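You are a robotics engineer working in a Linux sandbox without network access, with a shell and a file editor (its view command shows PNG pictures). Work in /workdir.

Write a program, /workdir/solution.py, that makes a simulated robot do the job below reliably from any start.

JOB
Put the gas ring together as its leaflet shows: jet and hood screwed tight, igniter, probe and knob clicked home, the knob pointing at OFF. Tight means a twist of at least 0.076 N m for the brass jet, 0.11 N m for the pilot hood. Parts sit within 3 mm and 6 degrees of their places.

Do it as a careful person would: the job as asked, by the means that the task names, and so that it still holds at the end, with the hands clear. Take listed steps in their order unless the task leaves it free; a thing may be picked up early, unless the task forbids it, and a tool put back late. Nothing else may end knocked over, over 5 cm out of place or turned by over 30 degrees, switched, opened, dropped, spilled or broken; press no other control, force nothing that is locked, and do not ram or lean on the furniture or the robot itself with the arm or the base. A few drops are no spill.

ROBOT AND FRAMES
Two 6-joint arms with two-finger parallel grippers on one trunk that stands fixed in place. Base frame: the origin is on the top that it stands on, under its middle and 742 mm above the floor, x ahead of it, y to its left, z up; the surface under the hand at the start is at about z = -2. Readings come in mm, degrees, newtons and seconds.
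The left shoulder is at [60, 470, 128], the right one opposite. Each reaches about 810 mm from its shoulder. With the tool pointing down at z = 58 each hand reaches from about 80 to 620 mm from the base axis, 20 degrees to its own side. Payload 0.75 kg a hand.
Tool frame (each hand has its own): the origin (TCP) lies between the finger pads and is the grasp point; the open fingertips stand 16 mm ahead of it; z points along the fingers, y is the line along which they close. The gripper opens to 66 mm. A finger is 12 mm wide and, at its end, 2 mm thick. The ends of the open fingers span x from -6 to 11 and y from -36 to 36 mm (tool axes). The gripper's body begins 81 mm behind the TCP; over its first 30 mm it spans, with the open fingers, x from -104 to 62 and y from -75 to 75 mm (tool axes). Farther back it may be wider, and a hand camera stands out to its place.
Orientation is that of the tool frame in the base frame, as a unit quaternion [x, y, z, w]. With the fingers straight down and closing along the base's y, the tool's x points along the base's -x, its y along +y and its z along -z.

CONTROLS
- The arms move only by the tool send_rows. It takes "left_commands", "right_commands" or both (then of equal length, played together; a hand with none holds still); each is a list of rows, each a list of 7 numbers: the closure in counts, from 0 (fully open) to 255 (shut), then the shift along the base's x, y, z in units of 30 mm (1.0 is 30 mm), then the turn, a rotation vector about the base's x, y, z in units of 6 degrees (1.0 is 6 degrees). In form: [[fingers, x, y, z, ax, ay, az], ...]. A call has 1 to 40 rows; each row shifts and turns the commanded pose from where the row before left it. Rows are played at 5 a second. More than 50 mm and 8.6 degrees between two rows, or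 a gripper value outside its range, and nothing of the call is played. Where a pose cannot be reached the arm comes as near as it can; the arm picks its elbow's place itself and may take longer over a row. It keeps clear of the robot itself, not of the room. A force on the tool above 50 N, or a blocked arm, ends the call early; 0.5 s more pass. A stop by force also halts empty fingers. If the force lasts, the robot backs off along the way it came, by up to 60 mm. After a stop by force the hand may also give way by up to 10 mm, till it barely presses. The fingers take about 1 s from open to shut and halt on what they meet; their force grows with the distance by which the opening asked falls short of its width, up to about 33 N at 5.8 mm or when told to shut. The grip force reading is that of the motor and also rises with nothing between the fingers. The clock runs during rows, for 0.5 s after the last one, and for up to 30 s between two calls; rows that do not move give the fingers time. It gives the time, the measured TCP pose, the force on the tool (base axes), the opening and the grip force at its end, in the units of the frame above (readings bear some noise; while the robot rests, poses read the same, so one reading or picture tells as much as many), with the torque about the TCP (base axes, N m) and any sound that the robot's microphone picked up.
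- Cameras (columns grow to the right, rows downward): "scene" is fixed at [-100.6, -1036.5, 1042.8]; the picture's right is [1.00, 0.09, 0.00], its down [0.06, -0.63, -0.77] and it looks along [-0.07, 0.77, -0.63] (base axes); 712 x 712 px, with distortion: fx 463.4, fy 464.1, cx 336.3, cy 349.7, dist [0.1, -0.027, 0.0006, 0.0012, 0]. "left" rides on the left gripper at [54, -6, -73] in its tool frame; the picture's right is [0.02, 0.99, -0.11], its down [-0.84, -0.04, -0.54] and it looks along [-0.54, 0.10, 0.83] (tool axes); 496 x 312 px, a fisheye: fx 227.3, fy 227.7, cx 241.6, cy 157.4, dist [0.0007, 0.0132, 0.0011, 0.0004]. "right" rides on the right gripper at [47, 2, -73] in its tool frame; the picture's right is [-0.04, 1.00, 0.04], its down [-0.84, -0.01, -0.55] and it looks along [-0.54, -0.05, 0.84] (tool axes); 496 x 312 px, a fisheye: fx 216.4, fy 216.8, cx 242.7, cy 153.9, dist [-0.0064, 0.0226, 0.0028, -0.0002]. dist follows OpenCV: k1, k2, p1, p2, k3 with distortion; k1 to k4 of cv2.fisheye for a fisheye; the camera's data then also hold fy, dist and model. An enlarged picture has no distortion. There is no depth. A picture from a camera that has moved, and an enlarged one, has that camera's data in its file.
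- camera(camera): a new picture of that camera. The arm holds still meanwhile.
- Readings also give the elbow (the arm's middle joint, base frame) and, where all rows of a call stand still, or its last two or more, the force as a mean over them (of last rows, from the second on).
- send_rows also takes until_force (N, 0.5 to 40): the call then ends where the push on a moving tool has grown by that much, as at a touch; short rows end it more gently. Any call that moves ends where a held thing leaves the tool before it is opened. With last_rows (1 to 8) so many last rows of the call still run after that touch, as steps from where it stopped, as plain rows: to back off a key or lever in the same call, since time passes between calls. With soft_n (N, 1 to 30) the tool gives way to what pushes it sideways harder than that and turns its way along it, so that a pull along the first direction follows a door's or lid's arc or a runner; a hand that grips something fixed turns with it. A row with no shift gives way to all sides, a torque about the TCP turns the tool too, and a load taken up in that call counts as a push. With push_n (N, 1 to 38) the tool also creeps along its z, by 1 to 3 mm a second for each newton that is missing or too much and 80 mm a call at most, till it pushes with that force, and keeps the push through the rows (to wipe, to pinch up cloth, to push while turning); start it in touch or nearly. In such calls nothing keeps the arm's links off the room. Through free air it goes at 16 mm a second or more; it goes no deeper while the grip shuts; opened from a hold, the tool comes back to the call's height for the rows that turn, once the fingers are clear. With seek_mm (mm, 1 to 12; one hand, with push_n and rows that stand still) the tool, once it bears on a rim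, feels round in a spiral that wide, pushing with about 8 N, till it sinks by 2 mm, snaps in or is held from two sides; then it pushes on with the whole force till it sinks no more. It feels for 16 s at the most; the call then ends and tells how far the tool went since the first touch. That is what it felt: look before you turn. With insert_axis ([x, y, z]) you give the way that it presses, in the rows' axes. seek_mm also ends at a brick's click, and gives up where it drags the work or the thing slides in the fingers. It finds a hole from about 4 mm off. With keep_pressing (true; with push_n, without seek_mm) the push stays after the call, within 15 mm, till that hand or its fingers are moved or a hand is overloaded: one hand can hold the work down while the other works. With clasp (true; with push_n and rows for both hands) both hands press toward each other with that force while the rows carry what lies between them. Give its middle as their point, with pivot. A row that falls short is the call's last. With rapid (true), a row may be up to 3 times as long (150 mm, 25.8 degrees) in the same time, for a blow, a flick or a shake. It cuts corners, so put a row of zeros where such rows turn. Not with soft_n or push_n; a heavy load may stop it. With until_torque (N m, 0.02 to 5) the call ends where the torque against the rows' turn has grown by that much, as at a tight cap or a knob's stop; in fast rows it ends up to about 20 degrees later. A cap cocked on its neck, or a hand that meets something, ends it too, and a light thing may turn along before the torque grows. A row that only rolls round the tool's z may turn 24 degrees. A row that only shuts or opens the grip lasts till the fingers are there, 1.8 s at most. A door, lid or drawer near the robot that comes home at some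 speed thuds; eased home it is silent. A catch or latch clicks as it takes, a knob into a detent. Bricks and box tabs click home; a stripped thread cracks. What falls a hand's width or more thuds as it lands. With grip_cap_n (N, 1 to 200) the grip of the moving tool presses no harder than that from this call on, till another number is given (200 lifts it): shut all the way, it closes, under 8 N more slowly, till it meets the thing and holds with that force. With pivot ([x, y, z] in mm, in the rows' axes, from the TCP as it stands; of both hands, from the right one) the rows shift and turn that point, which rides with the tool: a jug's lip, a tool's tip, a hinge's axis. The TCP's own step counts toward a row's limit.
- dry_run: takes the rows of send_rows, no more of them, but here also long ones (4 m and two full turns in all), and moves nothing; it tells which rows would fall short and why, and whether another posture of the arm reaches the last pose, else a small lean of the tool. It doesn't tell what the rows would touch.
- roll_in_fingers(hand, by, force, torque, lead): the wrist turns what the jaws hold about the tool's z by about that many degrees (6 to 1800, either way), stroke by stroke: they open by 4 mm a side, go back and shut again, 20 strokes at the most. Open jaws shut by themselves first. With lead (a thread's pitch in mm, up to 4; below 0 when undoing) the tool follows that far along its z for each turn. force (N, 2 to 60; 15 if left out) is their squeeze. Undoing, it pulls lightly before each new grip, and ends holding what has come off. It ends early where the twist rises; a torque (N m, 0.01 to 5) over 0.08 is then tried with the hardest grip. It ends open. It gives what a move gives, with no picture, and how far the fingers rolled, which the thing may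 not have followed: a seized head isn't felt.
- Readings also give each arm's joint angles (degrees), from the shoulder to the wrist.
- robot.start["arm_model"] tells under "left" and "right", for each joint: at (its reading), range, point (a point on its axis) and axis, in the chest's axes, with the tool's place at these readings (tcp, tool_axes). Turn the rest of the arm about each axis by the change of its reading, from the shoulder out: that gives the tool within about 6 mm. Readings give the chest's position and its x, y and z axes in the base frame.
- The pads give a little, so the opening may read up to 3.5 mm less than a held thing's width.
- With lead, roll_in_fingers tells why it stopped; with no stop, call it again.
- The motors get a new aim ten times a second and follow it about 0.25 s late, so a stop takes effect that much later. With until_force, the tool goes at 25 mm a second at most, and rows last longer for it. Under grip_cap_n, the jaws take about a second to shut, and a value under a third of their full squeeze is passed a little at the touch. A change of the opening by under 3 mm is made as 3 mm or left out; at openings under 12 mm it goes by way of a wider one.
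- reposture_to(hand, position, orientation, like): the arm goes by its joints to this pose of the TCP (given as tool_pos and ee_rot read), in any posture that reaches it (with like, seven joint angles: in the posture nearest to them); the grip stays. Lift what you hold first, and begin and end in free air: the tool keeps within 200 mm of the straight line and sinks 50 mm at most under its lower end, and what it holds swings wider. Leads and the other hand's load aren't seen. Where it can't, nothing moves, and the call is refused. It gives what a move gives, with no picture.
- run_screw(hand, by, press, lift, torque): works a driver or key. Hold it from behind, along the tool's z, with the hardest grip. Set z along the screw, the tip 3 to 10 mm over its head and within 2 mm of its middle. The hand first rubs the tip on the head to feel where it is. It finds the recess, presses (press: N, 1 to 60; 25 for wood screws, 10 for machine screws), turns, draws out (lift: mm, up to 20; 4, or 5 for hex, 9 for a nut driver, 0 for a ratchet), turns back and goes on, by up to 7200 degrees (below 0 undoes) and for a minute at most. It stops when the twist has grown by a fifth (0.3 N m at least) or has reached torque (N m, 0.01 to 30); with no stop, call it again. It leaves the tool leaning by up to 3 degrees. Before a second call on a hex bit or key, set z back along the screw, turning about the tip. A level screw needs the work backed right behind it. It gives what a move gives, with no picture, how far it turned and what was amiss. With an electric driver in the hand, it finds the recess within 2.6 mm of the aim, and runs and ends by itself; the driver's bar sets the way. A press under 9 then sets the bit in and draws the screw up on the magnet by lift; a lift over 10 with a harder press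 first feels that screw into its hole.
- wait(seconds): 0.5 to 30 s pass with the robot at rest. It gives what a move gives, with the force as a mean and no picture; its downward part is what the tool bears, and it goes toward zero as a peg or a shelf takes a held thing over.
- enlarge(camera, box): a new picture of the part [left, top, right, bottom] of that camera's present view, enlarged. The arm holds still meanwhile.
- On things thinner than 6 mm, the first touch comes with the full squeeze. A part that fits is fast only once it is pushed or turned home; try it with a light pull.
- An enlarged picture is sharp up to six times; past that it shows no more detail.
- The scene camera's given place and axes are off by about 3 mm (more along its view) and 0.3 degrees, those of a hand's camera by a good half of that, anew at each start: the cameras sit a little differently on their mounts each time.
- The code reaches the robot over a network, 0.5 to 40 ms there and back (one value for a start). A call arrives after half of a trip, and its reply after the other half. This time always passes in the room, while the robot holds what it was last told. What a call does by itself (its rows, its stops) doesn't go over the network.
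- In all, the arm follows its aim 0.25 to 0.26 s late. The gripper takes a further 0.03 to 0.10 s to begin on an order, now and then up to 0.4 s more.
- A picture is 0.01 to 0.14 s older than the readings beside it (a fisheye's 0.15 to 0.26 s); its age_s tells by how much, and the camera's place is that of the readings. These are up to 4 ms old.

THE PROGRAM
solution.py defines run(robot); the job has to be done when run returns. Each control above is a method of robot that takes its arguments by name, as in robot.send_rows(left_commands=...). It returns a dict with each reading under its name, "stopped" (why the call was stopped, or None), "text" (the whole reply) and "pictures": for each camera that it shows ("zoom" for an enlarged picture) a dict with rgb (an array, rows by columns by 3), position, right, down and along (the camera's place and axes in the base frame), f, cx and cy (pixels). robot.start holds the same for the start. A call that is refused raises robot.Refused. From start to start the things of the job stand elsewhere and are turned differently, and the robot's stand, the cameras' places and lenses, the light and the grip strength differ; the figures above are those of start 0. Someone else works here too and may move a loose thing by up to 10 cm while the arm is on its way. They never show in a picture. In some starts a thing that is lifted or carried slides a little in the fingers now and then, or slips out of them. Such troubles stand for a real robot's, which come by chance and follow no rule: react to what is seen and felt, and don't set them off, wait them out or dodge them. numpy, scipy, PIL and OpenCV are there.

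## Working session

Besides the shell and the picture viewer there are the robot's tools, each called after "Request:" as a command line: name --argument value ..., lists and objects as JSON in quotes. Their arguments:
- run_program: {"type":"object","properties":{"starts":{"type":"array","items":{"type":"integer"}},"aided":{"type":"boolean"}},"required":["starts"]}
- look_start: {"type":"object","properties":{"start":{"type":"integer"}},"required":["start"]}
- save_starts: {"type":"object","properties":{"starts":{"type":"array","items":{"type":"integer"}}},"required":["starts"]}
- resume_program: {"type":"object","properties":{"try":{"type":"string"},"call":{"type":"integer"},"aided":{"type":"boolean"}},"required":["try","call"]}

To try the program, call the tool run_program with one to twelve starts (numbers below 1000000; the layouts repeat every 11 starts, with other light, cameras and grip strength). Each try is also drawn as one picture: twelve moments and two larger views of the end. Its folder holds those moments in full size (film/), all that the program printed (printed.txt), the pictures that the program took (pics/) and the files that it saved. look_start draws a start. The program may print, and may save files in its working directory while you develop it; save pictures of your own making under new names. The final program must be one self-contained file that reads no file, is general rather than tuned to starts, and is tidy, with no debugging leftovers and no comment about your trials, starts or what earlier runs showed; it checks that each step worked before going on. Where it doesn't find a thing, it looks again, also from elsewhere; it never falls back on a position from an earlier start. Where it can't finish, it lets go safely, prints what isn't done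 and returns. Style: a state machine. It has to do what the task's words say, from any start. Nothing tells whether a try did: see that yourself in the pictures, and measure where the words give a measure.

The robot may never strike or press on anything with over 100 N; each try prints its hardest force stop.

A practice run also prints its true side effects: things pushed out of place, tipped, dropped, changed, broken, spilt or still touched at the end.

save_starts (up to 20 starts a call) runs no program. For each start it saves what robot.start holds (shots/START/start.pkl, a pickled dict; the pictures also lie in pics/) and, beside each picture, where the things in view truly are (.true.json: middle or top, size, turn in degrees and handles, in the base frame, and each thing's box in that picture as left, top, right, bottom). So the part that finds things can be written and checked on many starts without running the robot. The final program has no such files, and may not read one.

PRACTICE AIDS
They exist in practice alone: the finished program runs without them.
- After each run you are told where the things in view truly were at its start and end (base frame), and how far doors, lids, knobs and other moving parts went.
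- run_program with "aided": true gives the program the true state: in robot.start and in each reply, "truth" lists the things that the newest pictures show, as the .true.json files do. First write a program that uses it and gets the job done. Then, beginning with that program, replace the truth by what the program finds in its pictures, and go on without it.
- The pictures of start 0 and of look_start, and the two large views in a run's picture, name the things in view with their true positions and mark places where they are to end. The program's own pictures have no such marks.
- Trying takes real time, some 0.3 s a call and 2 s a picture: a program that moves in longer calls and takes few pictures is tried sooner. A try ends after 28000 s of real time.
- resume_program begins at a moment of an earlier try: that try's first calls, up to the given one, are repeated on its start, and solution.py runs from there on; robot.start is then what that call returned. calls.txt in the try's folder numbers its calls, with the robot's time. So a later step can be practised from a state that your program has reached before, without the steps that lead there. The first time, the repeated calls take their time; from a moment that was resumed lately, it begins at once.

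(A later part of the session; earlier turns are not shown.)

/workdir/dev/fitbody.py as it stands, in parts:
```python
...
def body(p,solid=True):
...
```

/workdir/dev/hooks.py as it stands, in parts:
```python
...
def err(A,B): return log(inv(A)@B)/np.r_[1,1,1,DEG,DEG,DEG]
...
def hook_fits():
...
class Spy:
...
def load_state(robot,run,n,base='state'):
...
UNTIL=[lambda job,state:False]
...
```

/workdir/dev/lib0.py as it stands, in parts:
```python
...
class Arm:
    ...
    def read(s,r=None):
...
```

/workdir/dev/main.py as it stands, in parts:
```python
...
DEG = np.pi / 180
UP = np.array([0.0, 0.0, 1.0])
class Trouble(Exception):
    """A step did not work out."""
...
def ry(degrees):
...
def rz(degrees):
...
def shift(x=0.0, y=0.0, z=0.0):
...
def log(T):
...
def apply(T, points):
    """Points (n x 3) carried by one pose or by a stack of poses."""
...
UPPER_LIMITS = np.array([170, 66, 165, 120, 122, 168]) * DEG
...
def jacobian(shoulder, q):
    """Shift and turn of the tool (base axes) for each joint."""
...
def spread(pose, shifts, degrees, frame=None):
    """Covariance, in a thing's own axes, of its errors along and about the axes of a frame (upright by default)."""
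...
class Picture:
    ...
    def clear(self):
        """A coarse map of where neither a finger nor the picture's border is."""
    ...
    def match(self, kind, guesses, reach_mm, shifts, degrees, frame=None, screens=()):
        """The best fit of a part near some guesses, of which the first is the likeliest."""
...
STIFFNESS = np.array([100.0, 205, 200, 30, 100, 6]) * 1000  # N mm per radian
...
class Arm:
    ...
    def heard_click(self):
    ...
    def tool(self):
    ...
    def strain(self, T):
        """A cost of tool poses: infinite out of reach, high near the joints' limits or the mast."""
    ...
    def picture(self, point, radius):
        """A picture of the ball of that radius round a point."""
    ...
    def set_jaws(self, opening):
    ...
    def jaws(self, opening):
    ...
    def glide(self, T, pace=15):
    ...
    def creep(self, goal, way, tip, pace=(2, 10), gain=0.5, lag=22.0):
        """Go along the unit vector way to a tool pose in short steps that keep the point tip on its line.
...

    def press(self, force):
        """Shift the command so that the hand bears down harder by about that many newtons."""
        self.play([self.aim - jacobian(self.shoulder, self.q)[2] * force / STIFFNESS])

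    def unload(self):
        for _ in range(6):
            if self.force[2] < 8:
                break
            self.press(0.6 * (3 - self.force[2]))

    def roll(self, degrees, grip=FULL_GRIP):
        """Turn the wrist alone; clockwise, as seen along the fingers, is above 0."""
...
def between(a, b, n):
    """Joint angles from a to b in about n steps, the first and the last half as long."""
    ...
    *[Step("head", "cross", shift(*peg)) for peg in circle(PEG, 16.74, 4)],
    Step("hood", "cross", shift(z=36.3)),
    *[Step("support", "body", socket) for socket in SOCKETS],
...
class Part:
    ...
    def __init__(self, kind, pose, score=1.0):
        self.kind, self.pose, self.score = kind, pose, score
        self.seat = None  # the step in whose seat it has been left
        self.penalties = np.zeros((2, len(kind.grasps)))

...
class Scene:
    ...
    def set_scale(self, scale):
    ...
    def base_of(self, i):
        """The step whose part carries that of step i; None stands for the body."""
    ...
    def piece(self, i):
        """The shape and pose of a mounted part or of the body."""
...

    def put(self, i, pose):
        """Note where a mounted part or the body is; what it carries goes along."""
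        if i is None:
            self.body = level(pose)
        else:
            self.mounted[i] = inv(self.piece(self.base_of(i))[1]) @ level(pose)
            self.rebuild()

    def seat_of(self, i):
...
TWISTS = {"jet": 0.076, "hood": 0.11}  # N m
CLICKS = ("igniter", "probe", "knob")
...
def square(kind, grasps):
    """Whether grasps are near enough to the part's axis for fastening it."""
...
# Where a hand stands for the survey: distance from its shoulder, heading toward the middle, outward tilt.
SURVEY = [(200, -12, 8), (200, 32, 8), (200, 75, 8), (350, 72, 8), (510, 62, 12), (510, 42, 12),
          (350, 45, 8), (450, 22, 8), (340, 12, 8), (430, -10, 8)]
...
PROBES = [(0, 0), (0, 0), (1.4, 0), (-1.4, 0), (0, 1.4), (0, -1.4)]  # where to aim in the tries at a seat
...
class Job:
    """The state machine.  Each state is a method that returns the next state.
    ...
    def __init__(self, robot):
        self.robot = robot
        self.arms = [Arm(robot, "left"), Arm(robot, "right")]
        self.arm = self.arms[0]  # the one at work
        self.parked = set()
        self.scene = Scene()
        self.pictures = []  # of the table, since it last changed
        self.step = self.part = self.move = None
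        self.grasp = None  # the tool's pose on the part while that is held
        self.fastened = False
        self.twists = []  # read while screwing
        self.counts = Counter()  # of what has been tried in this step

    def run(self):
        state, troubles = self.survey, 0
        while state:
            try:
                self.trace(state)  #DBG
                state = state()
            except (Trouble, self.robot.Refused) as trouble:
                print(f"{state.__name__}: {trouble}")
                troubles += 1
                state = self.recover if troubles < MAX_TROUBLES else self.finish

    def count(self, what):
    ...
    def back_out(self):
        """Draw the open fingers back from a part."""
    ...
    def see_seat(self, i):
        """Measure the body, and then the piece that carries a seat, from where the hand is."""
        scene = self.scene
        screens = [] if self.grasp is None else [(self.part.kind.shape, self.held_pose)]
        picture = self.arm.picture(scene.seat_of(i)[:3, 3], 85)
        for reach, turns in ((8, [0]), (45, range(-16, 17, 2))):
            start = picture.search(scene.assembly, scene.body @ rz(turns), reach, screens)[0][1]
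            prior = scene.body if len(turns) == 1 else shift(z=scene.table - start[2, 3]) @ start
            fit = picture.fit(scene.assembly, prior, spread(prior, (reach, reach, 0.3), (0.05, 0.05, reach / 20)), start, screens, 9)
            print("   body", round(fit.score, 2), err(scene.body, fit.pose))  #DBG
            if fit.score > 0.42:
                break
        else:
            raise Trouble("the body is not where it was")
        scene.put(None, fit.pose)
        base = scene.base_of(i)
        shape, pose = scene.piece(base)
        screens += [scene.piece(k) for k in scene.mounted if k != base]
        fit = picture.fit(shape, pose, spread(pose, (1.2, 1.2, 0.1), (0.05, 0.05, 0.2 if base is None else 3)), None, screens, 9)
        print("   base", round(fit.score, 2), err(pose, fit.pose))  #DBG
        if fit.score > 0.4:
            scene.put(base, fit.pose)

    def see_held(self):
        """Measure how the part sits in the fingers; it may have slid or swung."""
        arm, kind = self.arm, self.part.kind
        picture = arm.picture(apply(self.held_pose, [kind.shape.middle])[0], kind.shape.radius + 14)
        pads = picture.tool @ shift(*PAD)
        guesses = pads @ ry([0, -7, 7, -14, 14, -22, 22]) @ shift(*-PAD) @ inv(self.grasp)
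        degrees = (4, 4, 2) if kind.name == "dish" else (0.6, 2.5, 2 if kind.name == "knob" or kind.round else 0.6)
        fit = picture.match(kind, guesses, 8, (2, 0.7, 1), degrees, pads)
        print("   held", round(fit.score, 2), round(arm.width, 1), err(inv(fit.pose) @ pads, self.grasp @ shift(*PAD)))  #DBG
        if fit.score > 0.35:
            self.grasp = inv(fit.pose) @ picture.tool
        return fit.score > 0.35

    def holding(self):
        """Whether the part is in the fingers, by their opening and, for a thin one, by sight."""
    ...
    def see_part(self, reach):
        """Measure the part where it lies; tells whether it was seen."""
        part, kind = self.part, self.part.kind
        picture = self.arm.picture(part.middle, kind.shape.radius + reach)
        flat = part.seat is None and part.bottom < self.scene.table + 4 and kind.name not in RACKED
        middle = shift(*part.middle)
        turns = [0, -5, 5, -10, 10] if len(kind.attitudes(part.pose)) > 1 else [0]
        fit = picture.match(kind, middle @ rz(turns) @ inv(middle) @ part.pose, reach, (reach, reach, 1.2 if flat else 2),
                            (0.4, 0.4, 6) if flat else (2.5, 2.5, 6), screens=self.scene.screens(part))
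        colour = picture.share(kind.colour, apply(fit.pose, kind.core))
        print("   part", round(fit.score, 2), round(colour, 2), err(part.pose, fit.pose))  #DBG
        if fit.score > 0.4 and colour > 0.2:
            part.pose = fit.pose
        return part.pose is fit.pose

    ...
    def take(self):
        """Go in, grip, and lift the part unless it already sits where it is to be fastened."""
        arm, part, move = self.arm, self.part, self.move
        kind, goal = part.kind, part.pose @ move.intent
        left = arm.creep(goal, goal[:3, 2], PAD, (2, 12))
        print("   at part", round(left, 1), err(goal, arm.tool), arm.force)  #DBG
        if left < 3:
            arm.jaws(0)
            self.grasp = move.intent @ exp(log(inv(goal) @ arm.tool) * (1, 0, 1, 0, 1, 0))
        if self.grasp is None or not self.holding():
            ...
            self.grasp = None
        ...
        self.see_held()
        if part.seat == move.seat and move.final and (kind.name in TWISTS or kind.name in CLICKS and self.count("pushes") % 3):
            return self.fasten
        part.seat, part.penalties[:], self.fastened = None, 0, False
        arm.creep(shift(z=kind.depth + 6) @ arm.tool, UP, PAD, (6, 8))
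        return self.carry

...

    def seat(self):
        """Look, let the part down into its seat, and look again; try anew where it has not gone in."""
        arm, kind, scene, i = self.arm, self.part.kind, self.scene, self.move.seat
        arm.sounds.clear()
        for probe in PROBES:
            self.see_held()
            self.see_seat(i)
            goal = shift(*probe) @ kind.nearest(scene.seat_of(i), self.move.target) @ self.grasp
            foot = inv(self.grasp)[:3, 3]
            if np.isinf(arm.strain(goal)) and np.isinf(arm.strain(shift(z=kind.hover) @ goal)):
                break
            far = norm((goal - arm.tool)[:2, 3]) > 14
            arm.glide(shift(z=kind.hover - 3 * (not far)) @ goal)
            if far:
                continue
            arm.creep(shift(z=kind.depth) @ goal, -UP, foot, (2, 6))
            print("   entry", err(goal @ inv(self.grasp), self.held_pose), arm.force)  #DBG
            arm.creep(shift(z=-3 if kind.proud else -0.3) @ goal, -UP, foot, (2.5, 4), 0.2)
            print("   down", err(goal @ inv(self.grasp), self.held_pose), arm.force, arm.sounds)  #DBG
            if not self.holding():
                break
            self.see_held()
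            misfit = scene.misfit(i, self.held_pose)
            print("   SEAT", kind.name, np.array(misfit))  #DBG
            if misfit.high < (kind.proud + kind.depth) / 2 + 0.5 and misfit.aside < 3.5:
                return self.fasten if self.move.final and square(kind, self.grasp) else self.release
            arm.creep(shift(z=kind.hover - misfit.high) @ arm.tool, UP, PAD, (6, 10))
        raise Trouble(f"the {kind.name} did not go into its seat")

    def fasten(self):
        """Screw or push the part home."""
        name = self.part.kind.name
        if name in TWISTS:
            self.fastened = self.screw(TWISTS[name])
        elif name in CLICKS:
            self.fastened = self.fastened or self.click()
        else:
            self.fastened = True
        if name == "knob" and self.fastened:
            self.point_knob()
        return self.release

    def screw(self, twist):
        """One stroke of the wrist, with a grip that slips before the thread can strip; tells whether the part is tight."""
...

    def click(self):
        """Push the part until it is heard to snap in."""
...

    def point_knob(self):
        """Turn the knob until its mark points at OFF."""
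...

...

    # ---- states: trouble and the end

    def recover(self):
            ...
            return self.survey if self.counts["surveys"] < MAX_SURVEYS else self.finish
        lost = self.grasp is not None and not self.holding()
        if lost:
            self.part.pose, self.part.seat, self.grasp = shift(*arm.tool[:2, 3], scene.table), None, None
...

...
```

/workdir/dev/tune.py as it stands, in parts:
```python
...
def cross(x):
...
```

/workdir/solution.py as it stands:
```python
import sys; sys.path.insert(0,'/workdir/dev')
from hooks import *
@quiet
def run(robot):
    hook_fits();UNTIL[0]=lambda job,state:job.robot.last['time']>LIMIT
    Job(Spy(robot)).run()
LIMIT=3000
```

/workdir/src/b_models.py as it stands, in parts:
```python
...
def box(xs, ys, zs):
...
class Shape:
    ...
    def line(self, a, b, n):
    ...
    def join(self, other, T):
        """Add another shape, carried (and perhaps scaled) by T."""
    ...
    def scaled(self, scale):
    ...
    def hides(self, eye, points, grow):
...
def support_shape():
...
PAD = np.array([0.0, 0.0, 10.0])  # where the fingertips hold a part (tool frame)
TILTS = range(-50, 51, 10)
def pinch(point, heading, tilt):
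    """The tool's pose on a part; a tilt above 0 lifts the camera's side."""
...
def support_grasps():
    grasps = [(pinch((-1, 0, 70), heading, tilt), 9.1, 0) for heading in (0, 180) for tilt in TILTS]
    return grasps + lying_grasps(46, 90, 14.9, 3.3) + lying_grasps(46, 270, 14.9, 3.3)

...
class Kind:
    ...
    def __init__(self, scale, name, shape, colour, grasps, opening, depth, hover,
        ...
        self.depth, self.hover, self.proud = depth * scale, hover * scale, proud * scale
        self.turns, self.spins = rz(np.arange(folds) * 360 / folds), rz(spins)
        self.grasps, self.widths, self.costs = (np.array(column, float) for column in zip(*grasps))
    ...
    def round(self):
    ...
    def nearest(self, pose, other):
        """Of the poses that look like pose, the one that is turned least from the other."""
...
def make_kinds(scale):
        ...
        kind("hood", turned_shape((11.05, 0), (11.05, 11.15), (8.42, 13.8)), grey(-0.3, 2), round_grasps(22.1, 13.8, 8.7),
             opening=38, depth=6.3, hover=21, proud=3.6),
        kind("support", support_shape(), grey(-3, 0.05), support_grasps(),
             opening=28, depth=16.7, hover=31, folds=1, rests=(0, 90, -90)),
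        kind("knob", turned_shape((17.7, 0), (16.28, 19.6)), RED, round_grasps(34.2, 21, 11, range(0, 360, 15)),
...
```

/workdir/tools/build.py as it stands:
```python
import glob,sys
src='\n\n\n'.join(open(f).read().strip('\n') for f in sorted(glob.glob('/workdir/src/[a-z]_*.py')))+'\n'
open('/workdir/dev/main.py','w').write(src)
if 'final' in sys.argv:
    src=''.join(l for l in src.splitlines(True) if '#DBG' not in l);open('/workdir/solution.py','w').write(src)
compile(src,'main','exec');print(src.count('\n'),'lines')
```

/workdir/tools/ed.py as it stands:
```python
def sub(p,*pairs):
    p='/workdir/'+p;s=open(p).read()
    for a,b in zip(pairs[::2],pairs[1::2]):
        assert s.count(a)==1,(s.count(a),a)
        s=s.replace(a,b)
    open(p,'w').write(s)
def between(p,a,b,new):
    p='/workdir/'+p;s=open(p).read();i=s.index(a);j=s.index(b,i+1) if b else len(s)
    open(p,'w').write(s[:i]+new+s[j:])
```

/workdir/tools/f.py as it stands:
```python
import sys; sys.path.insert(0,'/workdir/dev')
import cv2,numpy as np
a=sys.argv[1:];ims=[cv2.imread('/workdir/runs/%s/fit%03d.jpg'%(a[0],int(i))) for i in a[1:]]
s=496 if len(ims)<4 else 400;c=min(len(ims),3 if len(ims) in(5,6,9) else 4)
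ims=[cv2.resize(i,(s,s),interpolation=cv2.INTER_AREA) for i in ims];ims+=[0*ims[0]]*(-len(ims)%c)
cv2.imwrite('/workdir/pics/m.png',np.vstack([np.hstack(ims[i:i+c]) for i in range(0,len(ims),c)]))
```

View /workdir/pics/m.png

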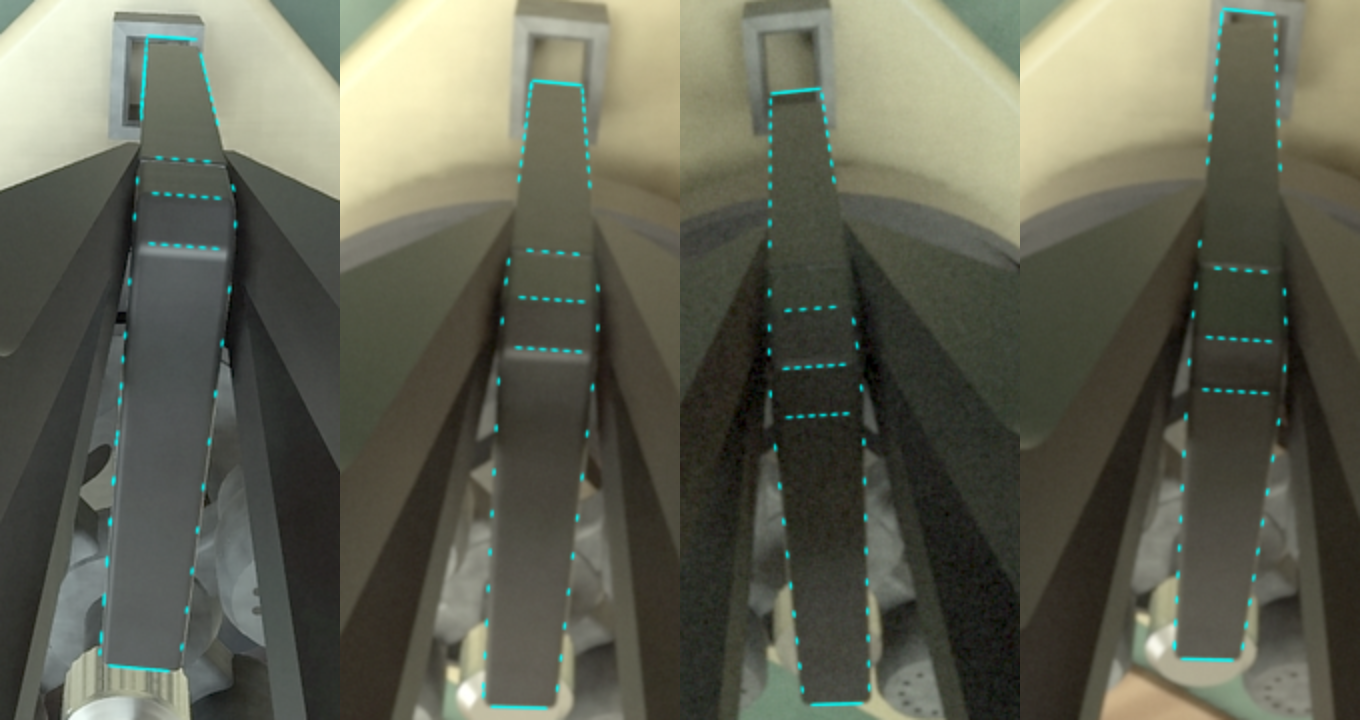

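```bash
cd /workdir && python3 - <<'E'
import sys; sys.path.insert(0,'tools')
from ed import *
sub('src/b_models.py','''    grasps = [(pinch((-1, 0, 70), heading, tilt), 9.1, 0) for heading in (0, 180) for tilt in TILTS]
    return grasps''','''    """Low grasps from which the camera sees the foot cost least."""
    grasps = []
    for heading, tilt, (z, cost) in itertools.product((0, 180), TILTS, ((48, 0), (58, 1), (70, 2.5))):
        blind = tilt > (0 if heading else -40)
        grasps.append((pinch((0, 0, z), heading, tilt), 9.1, cost + blind * (2 if heading and tilt == 10 else 6)))
    return grasps''',
'''        self.turns, self.spins =''','''        self.entered = 0.6 * self.proud + 0.4 * self.depth  # lower than this over its seat, it has found its way in
        self.turns, self.spins =''',
'opening=38, depth=6.3, hover=21, proud=3.6','opening=38, depth=10, hover=25, proud=3.8',
'opening=28, depth=16.7','opening=25, depth=16.7')
sub('src/f_scene.py','shift(z=36.3)','shift(z=32.6)',
'''    def put(self''','''    def group(self, i):
        """A mounted part with what it carries, or the body alone: its shape and pose, and the other pieces."""
        carried = [k for k in self.mounted if i is not None and self.base_of(k) == i]
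        shape, pose = self.piece(i)
        shape = shape.scaled(1)
        for other, T in map(self.piece, carried):
            shape.join(other, inv(pose) @ T)
        return shape, pose, [self.piece(k) for k in self.mounted if k != i and k not in carried]

    def put(self''')
between('src/d_arm.py','    def press(self','    def unload','''    def flex(self, force, tip=PAD):
        """How far the command must shift for the point tip to push harder by that force."""
        J = jacobian(self.shoulder, self.q)
        return np.r_[force, np.cross(self.tool[:3, :3] @ tip, force)] @ J / STIFFNESS

    def press(self, newtons):
        self.play([self.aim + self.flex(-newtons * UP)])

    def lower(self, goal, tip, slack):
        """Creep down to within slack of a pose; where the point tip sticks on a chamfer, push it toward its line."""
        sideways = np.zeros(6)
        for _ in range(5):
            if self.creep(goal, -UP, tip, (2, 3.5), 0.3) < slack:
                break
            error = (goal - self.tool)[:3] @ np.r_[tip, 1] * (1, 1, 0)
            print("   stuck", (goal - self.tool)[:3] @ np.r_[tip, 1], self.force)  #DBG
            if norm(error) > 3.5 or self.heard_click():
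                break
            push = self.flex(0.9 * error / max(norm(error), 0.4), tip)
            sideways += push
            self.play([self.aim + push])
        if sideways.any():
            self.play([self.aim - sideways])
            self.creep(goal, -UP, tip, (2, 3.5), 0.3)

''')
sub('src/h_job.py','''SURVEY = [(200, -12, 8), (200, 32, 8), (200, 75, 8),''','''SURVEY = [(190, -12, -4), (190, 32, -4), (190, 75, 0),''',
'''        self.fastened = False
        self.twists''','''        self.twists''',
'''        state, troubles = self.survey, 0
''','''        state, troubles = self.survey, 0
        state = self.first_state(state)  #DBG
''',
'''        screens = [] if self.grasp is None else [(self.part.kind.shape, self.held_pose)]
''','''        screens = [(self.part.kind.shape, self.part.pose if self.grasp is None else self.held_pose)]
''',
'''        shape, pose = scene.piece(base)
        screens += [scene.piece(k) for k in scene.mounted if k != base]
        fit = picture.fit(shape, pose, spread(pose, (1.2, 1.2, 0.1), (0.05, 0.05, 0.2 if base is None else 3)), None, screens, 9)
''','''        shape, pose, others = scene.group(base)
        play = spread(pose, (1.2, 1.2, 0.1), (0.05, 0.05, 0.2 if base is None else 3))
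        fit = max((picture.fit(shape, pose, play, start, screens + others, 9)
                   for start in pose @ rz([0] if base is None else [0, -3, 3, -6, 6])), key=lambda fit: fit.score)
''',
'''        guesses = pads @ ry([0, -7, 7, -14, 14, -22, 22]) @ shift(*-PAD) @ inv(self.grasp)
''','''        swings = np.arange(0, 24, 130 / kind.shape.radius)
        guesses = pads @ ry(np.r_[swings, -swings[1:]]) @ shift(*-PAD) @ inv(self.grasp)
''',
'''        fit = picture.match(kind, middle @ rz(turns) @ inv(middle) @ part.pose, reach, (reach, reach, 1.2 if flat else 2),
''','''        play = reach if part.seat is None else 0.8
        fit = picture.match(kind, middle @ rz(turns) @ inv(middle) @ part.pose, reach, (play, play, 1.2 if flat else 2),
''',
'''        if part.seat == move.seat and move.final and (kind.name in TWISTS or kind.name in CLICKS and self.count("pushes") % 3):
            return self.fasten
        part.seat, part.penalties[:], self.fastened = None, 0, False
''','''        arm.sounds.clear()
        if part.fast or part.seat == move.seat and move.final and kind.proud and self.count("pushes") % self.patience:
            return self.fasten
        part.seat, part.penalties[:] = None, 0
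'''.replace('self.patience','(3 if kind.name in CLICKS else 9)'))
between('src/h_job.py','    def seat(self)','    def screw(self','''    def seat(self):
        """Look, let the part down into its seat, and look again; try anew where it has not gone in."""
        arm, kind, scene, i = self.arm, self.part.kind, self.scene, self.move.seat
        for probe in PROBES:
            if kind.name == "support":  # its foot shows best against the bare deck
                arm.glide(scene.seat_of(i) @ shift(0, 22, kind.hover) @ self.grasp)
                self.see_held()
                arm.glide(scene.seat_of(i) @ shift(z=kind.hover) @ self.grasp)
            else:
                self.see_held()
            self.see_seat(i)
            goal = kind.nearest(scene.seat_of(i), self.move.target) @ shift(*probe) @ self.grasp
            foot = inv(self.grasp)[:3, 3]
            if np.isinf(arm.strain(goal)) and np.isinf(arm.strain(shift(z=kind.hover) @ goal)):
                break
            far = norm((goal - arm.tool)[:2, 3]) > 14
            arm.glide(shift(z=kind.hover - 3 * (not far)) @ goal)
            if far:
                continue
            arm.sounds.clear()
            arm.creep(shift(z=kind.depth) @ goal, -UP, foot, (2, 6))
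            print("   entry", err(goal @ inv(self.grasp), self.held_pose), arm.force)  #DBG
            beyond = 3 if kind.proud else 0.3
            arm.lower(shift(z=-beyond) @ goal, foot, beyond + min(kind.entered, kind.proud + 2.5))
            print("   down", err(goal @ inv(self.grasp), self.held_pose), arm.force, arm.sounds)  #DBG
            if not self.holding():
                break
            self.see_held()
            high = scene.misfit(i, self.held_pose).high
            print("   SEAT", kind.name, np.array(scene.misfit(i, self.held_pose)))  #DBG
            self.part.fast = kind.name in CLICKS and arm.heard_click()
            if high < kind.entered or self.part.fast:
                self.part.seat = i
                return self.fasten if self.move.final and square(kind, self.grasp) else self.release
            arm.creep(shift(z=kind.hover - high) @ arm.tool, UP, PAD, (6, 10))
        raise Trouble(f"the {kind.name} did not go into its seat")

    def fasten(self):
        """Screw or push the part home."""
        part, name = self.part, self.part.kind.name
        if name in TWISTS:
            part.fast = self.screw(TWISTS[name])
        if name in CLICKS:
            part.fast = part.fast or self.click()
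        if name in ("hood", "knob") and part.fast:
            self.turn_true()
        return self.release

''')
between('src/h_job.py','    def point_knob','    # ---- states: trouble','''    def skew(self):
        """By how many degrees the held knob is turned from OFF, or the cross under the held hood from the body."""
        scene = self.scene
        self.see_seat(self.step)
        if self.part.kind.name == "knob":
            self.see_held()
            return scene.misfit(self.step, self.held_pose).turn_deg
        return log(inv(scene.body) @ scene.seat_of(self.step))[5] / DEG

    def turn_true(self):
        """Point the knob at OFF, or bring back the cross, which tightening the hood has turned in its play."""
        arm = self.arm
        arm.unload()
        for _ in range(5):
            error = self.skew()
            print("   skew", round(error, 1), arm.twist)  #DBG
            if abs(error) < 1.2 or abs(arm.q[5] + error * DEG) > UPPER_LIMITS[5] + 4 * DEG:
                break
            arm.roll(error)

    def release(self):
        """Take the push off, open the fingers and draw them back."""
        arm, part = self.arm, self.part
        arm.set_jaws(0 if self.holding() else arm.width)
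        arm.unload()
        part.pose, self.grasp = self.held_pose, None
        if part.seat is not None and not part.kind.proud:
            part.pose = part.kind.nearest(self.scene.seat_of(part.seat), part.pose)
        arm.jaws(min(part.kind.opening, part.kind.widths[self.move.style] + 14))
        self.back_out()
        return self.check if part.seat == self.step and (part.fast or not part.kind.proud) else self.plan

    def check(self):
        """See that the part sits in its place; only then is the step done."""
        scene, part = self.scene, self.part
        self.see_seat(self.step)
        part.pose = part.kind.nearest(scene.seat_of(self.step), part.pose)
        if not self.see_part(8) and not part.fast:
            return self.search
        misfit = scene.misfit(self.step, part.pose)
        print("   CHECK", part.kind.name, np.array(misfit), np.array([log(T)[5] / DEG for i, T in scene.mounted.items() if i in (3, 5)]))  #DBG
        down = part.fast or misfit.aside < 3 and misfit.high < part.kind.entered and misfit.tilt_deg < 7
        if down and abs(misfit.turn_deg) < (3.5 if part.fast else 6):
            scene.loose.remove(part)
            scene.put(self.step, scene.seat_of(self.step) @ rz(misfit.turn_deg))
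            self.counts.clear()
            self.twists.clear()
        return self.plan

''')
sub('src/h_job.py','''        lost = self.grasp is not None and not self.holding()
''','''        if self.grasp is not None and self.part.kind.name in CLICKS and arm.heard_click():
            self.part.seat, self.part.fast = self.move.seat, True
        if self.grasp is not None and self.part.seat is not None:
            return self.release
        lost = self.grasp is not None and not self.holding()
''')
sub('src/f_scene.py','''        self.penalties =''','''        self.fast = False  # screwed tight or clicked home
        self.penalties =''')
s=open('dev/hooks.py').read()
s+='''
FIRST=[None]
Job.first_state=lambda job,state:getattr(job,FIRST[0]) if FIRST[0] else state
def resumed(robot,run,n):
    base='state' if os.path.exists(f'/workdir/runs/{run}/state{n}.pkl') else 'stock'
    job,FIRST[0]=load_state(Spy(robot),run,n,base)
    job.scene.set_scale(job.scene.scale)
    for p in job.scene.loose:
        p.kind=job.scene.kinds[p.kind.name]
        if p.penalties.shape[1]!=len(p.kind.grasps): p.penalties=np.zeros((2,len(p.kind.grasps)))
        p.__dict__.setdefault('fast',False)
    return job
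'''
open('dev/hooks.py','w').write(s)
E
python3 tools/build.py; cat dev/dry.py; python3 - <<'E'
import sys; sys.path.insert(0,'/workdir/dev')
from main import *
for h in (0,180):
  for t in (-40,0,10): print(h,t,(pinch((0,0,48),h,t)@shift(50,0,-73))[:3,3])
E
```

```text
1941 lines
from hooks import *
def dry(sc,arms):
    out=[]
    while sc.todo:
        name=STEPS[sc.todo[0]].name;part=step=None;t=time.time()
        if not sc.parts(name): out.append('NO '+name);sc.put(sc.todo[0],sc.seat_of(sc.todo[0]));continue
        for k in range(6):
            O=[]
            for p in [part] if part else sc.parts(name):
                r=Router(sc,arms,p);s=step if step is not None else r.hardest_seat();m=r.next_move(s)
                if m: O.append((m,p,s))
            if not O: out.append('FAIL '+name);part=p;step=s;break
            m,part,step=min(O,key=lambda o:o[0].cost)
            out.append('%s%s%.0f/%d%s'%(name[:2]+':' if k==0 else '>','LR'[m.side],m.cost,angle_deg((part.pose@m.intent)[:3,2],-UP)+.5,'' if m.final else 't' if m.seat is None else 's'))
            part.pose=m.target;part.seat=m.seat
            if m.final: break
        sc.loose.remove(part);sc.put(step,sc.seat_of(step))
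    return out
if __name__=='__main__':
  for n in map(int,sys.argv[1:]):
    arms,ov,tiles,body,scale=pickle.load(open(f'/workdir/runs/sv{n}.pkl','rb'))
    for p in ov: del p.tints
    for a in arms: a.table_tint=table_tint([p for p in ov if p.arm is a])
    sc=Scene();sc.body=body;sc.set_scale(scale);sc.loose=[Part(sc.kinds[k],T) for k,T in pickle.load(open(f'/workdir/runs/loose{n}.pkl','rb'))]
    sc.draw_chart(ov+tiles[1::3]);t=time.time()
    if n==0: print([arms[0].strain(shift(*arms[0].shoulder[:2])@rz(-h)@shift(r,0,265)@ry(-t)@DOWN).round(1).item() for r,h,t in SURVEY])
    print(n,*dry(sc,arms),round(time.time()-t),flush=True)
0 -40 [-91.65359376   0.          79.44230829]
0 0 [-50.   0. 131.]
0 10 [-34.8275889    0.         138.42145238]
180 -40 [ 9.16535938e+01 -1.12243280e-14  7.94423083e+01]
180 0 [ 5.000000e+01 -6.123234e-15  1.310000e+02]
180 10 [ 3.48275889e+01 -4.26514953e-15  1.38421452e+02]
```

```bash
cd /workdir && python3 - <<'E'
import sys; sys.path.insert(0,'tools')
from ed import *
sub('src/b_models.py','''    grasps = []
    for heading, tilt, (z, cost) in itertools.product((0, 180), TILTS, ((48, 0), (58, 1), (70, 2.5))):
        blind = tilt > (0 if heading else -40)
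        grasps.append((pinch((0, 0, z), heading, tilt), 9.1, cost + blind * (2 if heading and tilt == 10 else 6)))
''','''    shape, foot, grasps = support_shape(), box((-7.45, 7.45), (0,), (0,)), []
    for heading, tilt, (z, cost) in itertools.product((0, 180), TILTS, ((48, 0), (58, 1), (70, 2.5))):
        eyes = apply(pinch((0, 0, z), heading, [tilt - 8, tilt, tilt + 8]), [(50, 0, -73)])[:, 0]
        blind = sum(shape.hides(eye, foot, -0.1).all() for eye in eyes)
        grasps.append((pinch((0, 0, z), heading, tilt), 9.1, cost + 2.5 * blind))
''')
E
python3 tools/build.py; cd dev; (python3 dry.py 0 1 13 3 4 16 > /tmp/a.txt & python3 dry.py 6 18 8 9 10 > /tmp/b.txt; wait); cat /tmp/a.txt /tmp/b.txt
```

```text
1942 lines
[0.0, 0.0, 0.0, 0.0, 0.0, 0.0, 0.0, 0.0, 0.0, 0.0]
0 je:L0/0 ig:R6/0t >L0/0 pr:R6/0t >L0/0 co:L3/9 NO dish cr:L2/1 he:L2/0 he:L0/1 he:L0/2 he:L3/10 ho:L3/1 su:R10/19s >L0/0 su:R10/19s >L0/0 su:R10/41 su:R4/21 kn:L3/10 3
1 je:L0/0 ig:L5/20 pr:R6/1t >L0/0 co:L2/0 di:L0/0 cr:L0/2 he:L3/1 he:L0/1 he:L0/1 he:L0/1 ho:L0/0 su:L2/1 su:L2/11 su:L6/21 su:L10/31 kn:L0/0 3
13 je:R1/1 ig:R0/0 pr:R3/10 co:L3/9 di:L0/0 cr:L1/9 he:L2/2 he:L0/2 he:L0/2 he:L2/3 ho:L4/0 su:R6/1s >L0/0 su:R5/2s >L0/0 su:R1/1 su:R0/1 kn:L0/0 3
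3 je:L0/0 ig:R3/20 pr:R7/0t >L0/0 co:L2/1 di:L0/1 cr:L0/2 he:L2/1 he:L0/1 he:L1/1 he:L1/1 ho:L2/1 su:R5/3s >L0/0 su:R7/1s >L0/0 su:R2/9 FAIL support kn:L0/0 3
4 je:L1/2 ig:R6/0t >L0/0 pr:R6/1t >L0/0 co:L3/10 di:L0/0 cr:L0/2 he:L2/1 he:L0/2 he:L1/2 he:L4/19 ho:L2/0 su:R3/9 su:R7/1s >L0/0 su:R7/1s >L0/0 su:R1/1 kn:R8/20t >L0/0 4
16 je:L0/0 ig:R8/0t >L0/0 pr:R4/20 co:L3/10 di:L0/1 cr:L0/1 he:L2/1 he:L0/1 he:L1/2 he:L3/21 ho:L3/0 su:R8/9s >L0/0 su:R7/9s >L0/0 su:L10/43 su:R2/9 kn:R6/20 3
6 je:L0/0 ig:R3/20 pr:R2/10 co:L3/10 di:L0/0 cr:L0/1 he:L2/2 he:L0/2 he:L3/20 he:L6/30 ho:R8/0t >L2/0 su:R6/1s >L0/0 su:R5/2s >L0/0 su:R3/8 su:R0/1 kn:L0/0 3
18 je:R6/0t >L0/0 ig:R6/0t >L0/0 pr:R5/20 co:L2/1 di:L0/1 cr:L0/1 he:L2/2 he:L0/2 he:L1/2 he:R6/1t >L0/0 NO hood su:R9/9s >L0/0 su:R7/9s >L0/0 su:R8/29 FAIL support kn:R1/10 4
8 je:L2/1 ig:R2/20 pr:R2/10 co:L3/1 di:L0/0 cr:L0/2 he:L2/1 he:L0/2 he:L1/9 he:R0/1 ho:R8/1t >L1/0 su:R6/0s >L0/0 su:R5/1s >L0/0 su:R2/1 su:R0/1 kn:L0/0 3
9 je:L0/0 ig:R6/0t >L0/0 pr:R9/10t >L0/0 co:L2/3 di:L0/0 cr:L0/1 he:L2/2 he:L0/2 he:L2/1 he:L3/18 ho:L2/1 su:R7/9s >L0/0 su:R8/9s >L0/0 su:R14/9s >L3/10 su:R2/10 kn:L1/10 4
10 je:L0/0 ig:R6/1t >L0/0 pr:R6/21 co:L3/9 di:L0/0 cr:L0/2 he:L1/9 he:L0/1 he:L0/2 he:L1/12 ho:R6/1t >L0/0 su:R8/9s >L0/0 su:R8/9s >L0/0 su:R11/40 su:R2/11 kn:R4/20 3
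```

```bash
cd /workdir && cat > dev/full.py <<'E'
import sys; sys.path.insert(0,'/workdir/dev')
from hooks import *
RESUME=[]
@quiet
def run(robot):
    hook_fits();t0=robot.start['time'];UNTIL[0]=lambda job,state:job.robot.last['time']>LIMIT+t0
    if t0>1:
        def gap(rn):
            L=[l.split() for l in open(f'/workdir/runs/{rn[0]}/log.txt') if l.startswith('> ')]
            return min(abs(float(l[3])-t0) for l in L if int(l[2])==rn[1])
        resumed(robot,*min(RESUME,key=gap)).run()
    else: Job(Spy(robot)).run()
E
grep -B1 "PLAN hood" runs/025_start1/log.txt | head -2; grep -B1 "PLAN support" runs/025_start13/log.txt | head -2;  grep -B1 "PLAN probe" runs/025_start3/log.txt | head -5; sed -n '1p;2p;1230,1231p' runs/025_start13/calls.txt | cut -c1-200; df -h /workdir | tail -1; du -sh runs
```

```text
> plan 961 969.5 1009
PLAN hood 10 cost 0.4 L to 10 True lean 1 [394.35 400.67  -7.54] [ 85.23 224.96 103.38]
> plan 1225 1210.6 1270
PLAN support 11 cost 5.3 R to 11 True lean 31 [ 332.43 -160.27   -4.01] [184.92 141.25  21.83]
> plan 450 489.9 641
PLAN probe 2 cost 6.8 R to None False lean 0 [ 410.97 -137.85    3.3 ] [150.   -10.    -4.98]
--
> plan 494 531.4 671
PLAN probe 2 cost 0.4 L to 2 True lean 0 [150.58  -7.84  -4.3 ] [241.29 166.77  35.61]
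1 2.7 s send_rows
2 6.6 s send_rows
1230 1225.0 s enlarge
1231 1226.1 s send_rows
/dev/vda        252G  8.0G   74G  10% /
6.3G	runs
```

```bash
cd /workdir && (cat dev/full.py; echo "LIMIT=2300") > solution.py
```

```text
(no output)
```

Request:
run_program --starts '[0,1,13,3,4,18]'

```text
start 0: the program ran to its end; ended at 18 s after 18 calls; force stops 0; side effects: none; picture: runs/026_start0/film.png
truly, at the start (base frame, mm): gas ring body middle [188.0, 710.0, 27.0], turned -178.0 degrees; air collar middle [340.0, 1022.0, 18.0], turned -103.0 degrees; burner dish middle [167.0, 1037.0, 10.0], turned 3.0 degrees; burner cross middle [392.0, 944.0, 21.0], turned -84.0 degrees; burner head middle [374.0, 835.0, 8.0], turned 149.0 degrees; burner head middle [363.0, 1105.0, 8.0], turned 56.0 degrees; burner head middle [206.0, 426.0, 8.0], turned -125.0 degrees; burner head middle [381.0, 548.0, 8.0], turned -47.0 degrees; pan support middle [297.0, 421.0, 53.0], turned -73.0 degrees; pan support middle [345.0, 435.0, 53.0], turned -73.0 degrees; pan support middle [392.0, 449.0, 53.0], turned -73.0 degrees; pan support middle [440.0, 464.0, 53.0], turned -73.0 degrees; brass jet middle [168.0, 528.0, 6.0], turned 99.0 degrees; pilot hood middle [454.0, 665.0, 6.0], turned -166.0 degrees; spark igniter middle [360.0, 329.0, 35.0], turned -12.0 degrees; flame probe middle [428.0, 347.0, 35.0], turned -3.0 degrees
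truly, at the end (base frame, mm): gas ring body middle [188.0, 710.0, 27.0], turned -178.0 degrees; air collar middle [340.0, 1022.0, 18.0], turned -103.0 degrees; burner dish middle [167.0, 1037.0, 10.0], turned 3.0 degrees; burner cross middle [392.0, 944.0, 21.0], turned -84.0 degrees; burner head middle [374.0, 835.0, 8.0], turned 149.0 degrees; burner head middle [363.0, 1105.0, 8.0], turned 56.0 degrees; burner head middle [206.0, 426.0, 8.0], turned -125.0 degrees; burner head middle [381.0, 548.0, 8.0], turned -47.0 degrees; pan support middle [297.0, 421.0, 53.0], turned -73.0 degrees; pan support middle [345.0, 435.0, 53.0], turned -73.0 degrees; pan support middle [392.0, 449.0, 53.0], turned -73.0 degrees; pan support middle [440.0, 464.0, 53.0], turned -73.0 degrees; brass jet middle [168.0, 528.0, 6.0], turned 99.0 degrees; pilot hood middle [454.0, 665.0, 6.0], turned -166.0 degrees; spark igniter middle [360.0, 329.0, 35.0], turned -12.0 degrees; flame probe middle [428.0, 347.0, 35.0], turned -3.0 degrees
      [18 send_rows] ['hardest press of base, trunk or arm so far: 127 N', 'stops so far: 3']
Not done: jet, igniter, probe, collar, dish, cross, head, head, head, head, hood, support, support, support, support, knob.

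start 1: the program ran to its end; ended at 1592 s after 1404 calls; force stops 0; side effects: none; picture: runs/026_start1/film.png
truly, at the start (base frame, mm): gas ring body middle [115.0, 240.0, 20.0], turned 8.0 degrees; air collar middle [411.0, 597.0, 11.0], turned 152.0 degrees; burner dish middle [226.0, 563.0, 3.0], turned 110.0 degrees; burner cross middle [517.0, 574.0, 14.0], turned -82.0 degrees; burner head middle [442.0, 387.0, 1.0], turned 19.0 degrees; burner head middle [338.0, 244.0, 1.0], turned 8.0 degrees; burner head middle [256.0, -25.0, 1.0], turned -100.0 degrees; burner head middle [361.0, 310.0, 1.0], turned 82.0 degrees; pan support middle [333.0, 1.0, 45.0], turned -90.0 degrees; pan support middle [382.0, 1.0, 45.0], turned -90.0 degrees; pan support middle [431.0, 2.0, 45.0], turned -90.0 degrees; pan support middle [480.0, 2.0, 45.0], turned -90.0 degrees; brass jet middle [112.0, 16.0, -1.0], turned -18.0 degrees; pilot hood middle [389.0, 406.0, -1.0], turned -10.0 degrees; spark igniter middle [368.0, -85.0, 30.0], turned -90.0 degrees; flame probe middle [446.0, -85.0, 30.0], turned -90.0 degrees
truly, at the end (base frame, mm): gas ring body middle [115.0, 242.0, 20.0], turned 8.0 degrees; air collar middle [81.0, 228.0, 51.0], turned 7.0 degrees; burner dish middle [83.0, 229.0, 37.0], turned -2.0 degrees; burner cross middle [81.0, 228.0, 83.0], turned -173.0 degrees; burner head middle [41.0, 223.0, 91.0], turned -20.0 degrees; burner head middle [76.0, 267.0, 91.0], turned -62.0 degrees; burner head middle [86.0, 187.0, 91.0], turned -146.0 degrees; burner head middle [406.0, 328.0, 6.0], turned 1.0 degrees; pan support middle [331.0, 3.0, 45.0], turned -91.0 degrees; pan support middle [380.0, 2.0, 45.0], turned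 -91.0 degrees; pan support middle [429.0, 1.0, 45.0], turned -91.0 degrees; pan support middle [478.0, 0.0, 45.0], turned -91.0 degrees; brass jet middle [82.0, 229.0, 49.0], turned -138.0 degrees; pilot hood middle [389.0, 406.0, -1.0], turned -10.0 degrees; spark igniter middle [62.0, 203.0, 61.0], turned -53.0 degrees; gas knob middle [418.0, 244.0, 3.0], turned -82.0 degrees
> finish 1403 1564.5 1794
Not done: head, hood, support, support, support, support, knob.

start 13: the program ran to its end; ended at 2398 s after 2993 calls; force stops 0; side effects: ring probe is still touched; picture: runs/026_start13/film.png
truly, at the start (base frame, mm): gas ring body middle [246.0, 96.0, 18.0], turned 87.0 degrees; air collar middle [240.0, 343.0, 9.0], turned 47.0 degrees; burner dish middle [302.0, 493.0, 2.0], turned 61.0 degrees; burner cross middle [506.0, 434.0, 12.0], turned 135.0 degrees; burner head middle [407.0, 153.0, -1.0], turned -64.0 degrees; burner head middle [432.0, 267.0, -1.0], turned 100.0 degrees; burner head middle [490.0, 278.0, -1.0], turned -155.0 degrees; burner head middle [494.0, 178.0, -1.0], turned -50.0 degrees; pan support middle [331.0, -142.0, 42.0], turned -90.0 degrees; pan support middle [378.0, -142.0, 42.0], turned -90.0 degrees; pan support middle [425.0, -141.0, 42.0], turned -90.0 degrees; pan support middle [472.0, -141.0, 42.0], turned -90.0 degrees; brass jet middle [204.0, -133.0, -2.0], turned 15.0 degrees; pilot hood middle [86.0, 33.0, -3.0], turned -137.0 degrees; spark igniter middle [364.0, -224.0, 27.0], turned -90.0 degrees; flame probe middle [443.0, -198.0, 25.0], turned 78.0 degrees
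truly, at the end (base frame, mm): gas ring body middle [241.0, 95.0, 18.0], turned 86.0 degrees; air collar middle [240.0, 343.0, 9.0], turned 47.0 degrees; burner dish middle [302.0, 493.0, 2.0], turned 61.0 degrees; burner cross middle [506.0, 434.0, 12.0], turned 135.0 degrees; burner head middle [407.0, 153.0, -1.0], turned -64.0 degrees; burner head middle [432.0, 267.0, -1.0], turned 100.0 degrees; burner head middle [490.0, 278.0, -1.0], turned -155.0 degrees; burner head middle [494.0, 178.0, -1.0], turned -50.0 degrees; pan support middle [329.0, -144.0, 42.0], turned -90.0 degrees; pan support middle [376.0, -144.0, 42.0], turned -90.0 degrees; pan support middle [423.0, -144.0, 42.0], turned -90.0 degrees; pan support middle [470.0, -144.0, 42.0], turned -90.0 degrees; brass jet middle [246.0, 61.0, 45.0], turned 6.0 degrees; pilot hood middle [86.0, 33.0, -3.0], turned -137.0 degrees; spark igniter middle [267.0, 38.0, 57.0], turned -34.0 degrees; flame probe middle [271.0, 80.0, 80.0], turned 157.0 degrees

-

start 3: the program ran to its end; ended at 2313 s after 2802 calls; force stops 0; side effects: ring probe is still touched; picture: runs/026_start3/film.png
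truly, at the start (base frame, mm): gas ring body middle [217.0, 177.0, 23.0], turned 84.0 degrees; air collar middle [483.0, 529.0, 14.0], turned 162.0 degrees; burner dish middle [254.0, 463.0, 6.0], turned 70.0 degrees; burner cross middle [447.0, 420.0, 17.0], turned -104.0 degrees; burner head middle [416.0, 243.0, 4.0], turned 58.0 degrees; burner head middle [112.0, -73.0, 4.0], turned 59.0 degrees; burner head middle [473.0, 53.0, 4.0], turned 10.0 degrees; burner head middle [428.0, 325.0, 4.0], turned -95.0 degrees; pan support middle [291.0, -116.0, 47.0], turned 21.0 degrees; pan support middle [338.0, -86.0, 47.0], turned -80.0 degrees; pan support middle [385.0, -77.0, 47.0], turned -80.0 degrees; pan support middle [433.0, -69.0, 47.0], turned -80.0 degrees; brass jet middle [179.0, -31.0, 2.0], turned 47.0 degrees; pilot hood middle [375.0, 167.0, 2.0], turned 68.0 degrees; spark igniter middle [331.0, -157.0, 30.0], turned 19.0 degrees; flame probe middle [413.0, -143.0, 30.0], turned -142.0 degrees
truly, at the end (base frame, mm): gas ring body middle [213.0, 184.0, 23.0], turned 85.0 degrees; air collar middle [483.0, 529.0, 14.0], turned 162.0 degrees; burner dish middle [254.0, 463.0, 6.0], turned 70.0 degrees; burner cross middle [447.0, 420.0, 17.0], turned -104.0 degrees; burner head middle [416.0, 243.0, 4.0], turned 58.0 degrees; burner head middle [112.0, -73.0, 4.0], turned 59.0 degrees; burner head middle [473.0, 53.0, 4.0], turned 10.0 degrees; burner head middle [428.0, 325.0, 4.0], turned -95.0 degrees; pan support middle [291.0, -116.0, 47.0], turned 21.0 degrees; pan support middle [338.0, -86.0, 47.0], turned -80.0 degrees; pan support middle [385.0, -77.0, 47.0], turned -80.0 degrees; pan support middle [433.0, -69.0, 47.0], turned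 -80.0 degrees; brass jet middle [218.0, 150.0, 50.0], turned -139.0 degrees; pilot hood middle [375.0, 167.0, 2.0], turned 68.0 degrees; spark igniter middle [238.0, 126.0, 63.0], turned 13.0 degrees; flame probe middle [244.0, 171.0, 85.0], turned -93.0 degrees

-

start 4: the program ran to its end; ended at 1712 s after 1729 calls; force stops 0; side effects: none; picture: runs/026_start4/film.png
truly, at the start (base frame, mm): gas ring body middle [224.0, 129.0, 22.0], turned 169.0 degrees; air collar middle [520.0, 469.0, 14.0], turned -158.0 degrees; burner dish middle [256.0, 448.0, 6.0], turned 19.0 degrees; burner cross middle [426.0, 399.0, 17.0], turned -88.0 degrees; burner head middle [161.0, -172.0, 4.0], turned -19.0 degrees; burner head middle [438.0, 230.0, 4.0], turned -98.0 degrees; burner head middle [455.0, 162.0, 4.0], turned -74.0 degrees; burner head middle [466.0, 64.0, 4.0], turned -97.0 degrees; pan support middle [270.0, -82.0, 47.0], turned -93.0 degrees; pan support middle [318.0, -85.0, 47.0], turned -93.0 degrees; pan support middle [366.0, -87.0, 47.0], turned -93.0 degrees; pan support middle [415.0, -89.0, 47.0], turned -93.0 degrees; brass jet middle [166.0, -84.0, 2.0], turned -79.0 degrees; pilot hood middle [451.0, 304.0, 2.0], turned -42.0 degrees; spark igniter middle [300.0, -169.0, 32.0], turned -93.0 degrees; flame probe middle [368.0, -196.0, 30.0], turned 70.0 degrees
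truly, at the end (base frame, mm): gas ring body middle [222.0, 127.0, 22.0], turned 168.0 degrees; air collar middle [257.0, 129.0, 52.0], turned 169.0 degrees; burner dish middle [257.0, 128.0, 39.0], turned -6.0 degrees; burner cross middle [257.0, 129.0, 84.0], turned 78.0 degrees; burner head middle [296.0, 120.0, 92.0], turned -128.0 degrees; burner head middle [218.0, 137.0, 92.0], turned -94.0 degrees; burner head middle [265.0, 168.0, 92.0], turned 142.0 degrees; burner head middle [249.0, 90.0, 92.0], turned -110.0 degrees; pan support middle [301.0, 61.0, 72.0], turned -57.0 degrees; pan support middle [190.0, 84.0, 72.0], turned -147.0 degrees; pan support middle [325.0, 172.0, 72.0], turned 33.0 degrees; pan support middle [213.0, 197.0, 73.0], turned 123.0 degrees; brass jet middle [257.0, 128.0, 50.0], turned 150.0 degrees; pilot hood middle [257.0, 129.0, 106.0], turned -133.0 degrees; spark igniter middle [284.0, 146.0, 63.0], turned -72.0 degrees; flame probe middle [240.0, 155.0, 63.0], turned 45.0 degrees
> finish 1728 1707.0 2166
The gas ring is assembled.

start 18: the program ran to its end; ended at 1268 s after 1247 calls; force stops 0; side effects: none; picture: runs/026_start18/film.png
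truly, at the start (base frame, mm): gas ring body middle [232.0, 142.0, 24.0], turned -96.0 degrees; air collar middle [414.0, 455.0, 15.0], turned 95.0 degrees; burner dish middle [248.0, 400.0, 7.0], turned -80.0 degrees; burner cross middle [479.0, 385.0, 18.0], turned -97.0 degrees; burner head middle [437.0, 203.0, 5.0], turned -101.0 degrees; burner head middle [479.0, 168.0, 5.0], turned -51.0 degrees; burner head middle [457.0, 58.0, 5.0], turned -75.0 degrees; burner head middle [132.0, -285.0, 5.0], turned -55.0 degrees; pan support middle [295.0, -139.0, 48.0], turned -92.0 degrees; pan support middle [343.0, -141.0, 48.0], turned -92.0 degrees; pan support middle [391.0, -143.0, 48.0], turned -92.0 degrees; pan support middle [439.0, -145.0, 48.0], turned -92.0 degrees; brass jet middle [201.0, -187.0, 3.0], turned 173.0 degrees; pilot hood middle [491.0, -225.0, 3.0], turned 93.0 degrees; spark igniter middle [325.0, -225.0, 33.0], turned -92.0 degrees; flame probe middle [423.0, -215.0, 31.0], turned -34.0 degrees
truly, at the end (base frame, mm): gas ring body middle [232.0, 143.0, 24.0], turned -96.0 degrees; air collar middle [228.0, 177.0, 53.0], turned 174.0 degrees; burner dish middle [248.0, 400.0, 7.0], turned -80.0 degrees; burner cross middle [479.0, 385.0, 18.0], turned -97.0 degrees; burner head middle [437.0, 203.0, 5.0], turned -101.0 degrees; burner head middle [479.0, 168.0, 5.0], turned -51.0 degrees; burner head middle [457.0, 58.0, 5.0], turned -75.0 degrees; burner head middle [132.0, -285.0, 5.0], turned -55.0 degrees; pan support middle [292.0, -141.0, 48.0], turned -93.0 degrees; pan support middle [341.0, -143.0, 48.0], turned -93.0 degrees; pan support middle [389.0, -145.0, 48.0], turned -93.0 degrees; pan support middle [437.0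, -147.0, 48.0], turned -93.0 degrees; brass jet middle [227.0, 177.0, 52.0], turned -22.0 degrees; spark igniter middle [207.0, 202.0, 65.0], turned -153.0 degrees; flame probe middle [203.0, 157.0, 64.0], turned -83.0 degrees; gas knob middle [445.0, -20.0, 7.0], turned -92.0 degrees
> finish 1246 1232.4 1750
Not done: dish, cross, head, head, head, head, hood, support, support, support, support, knob.
```

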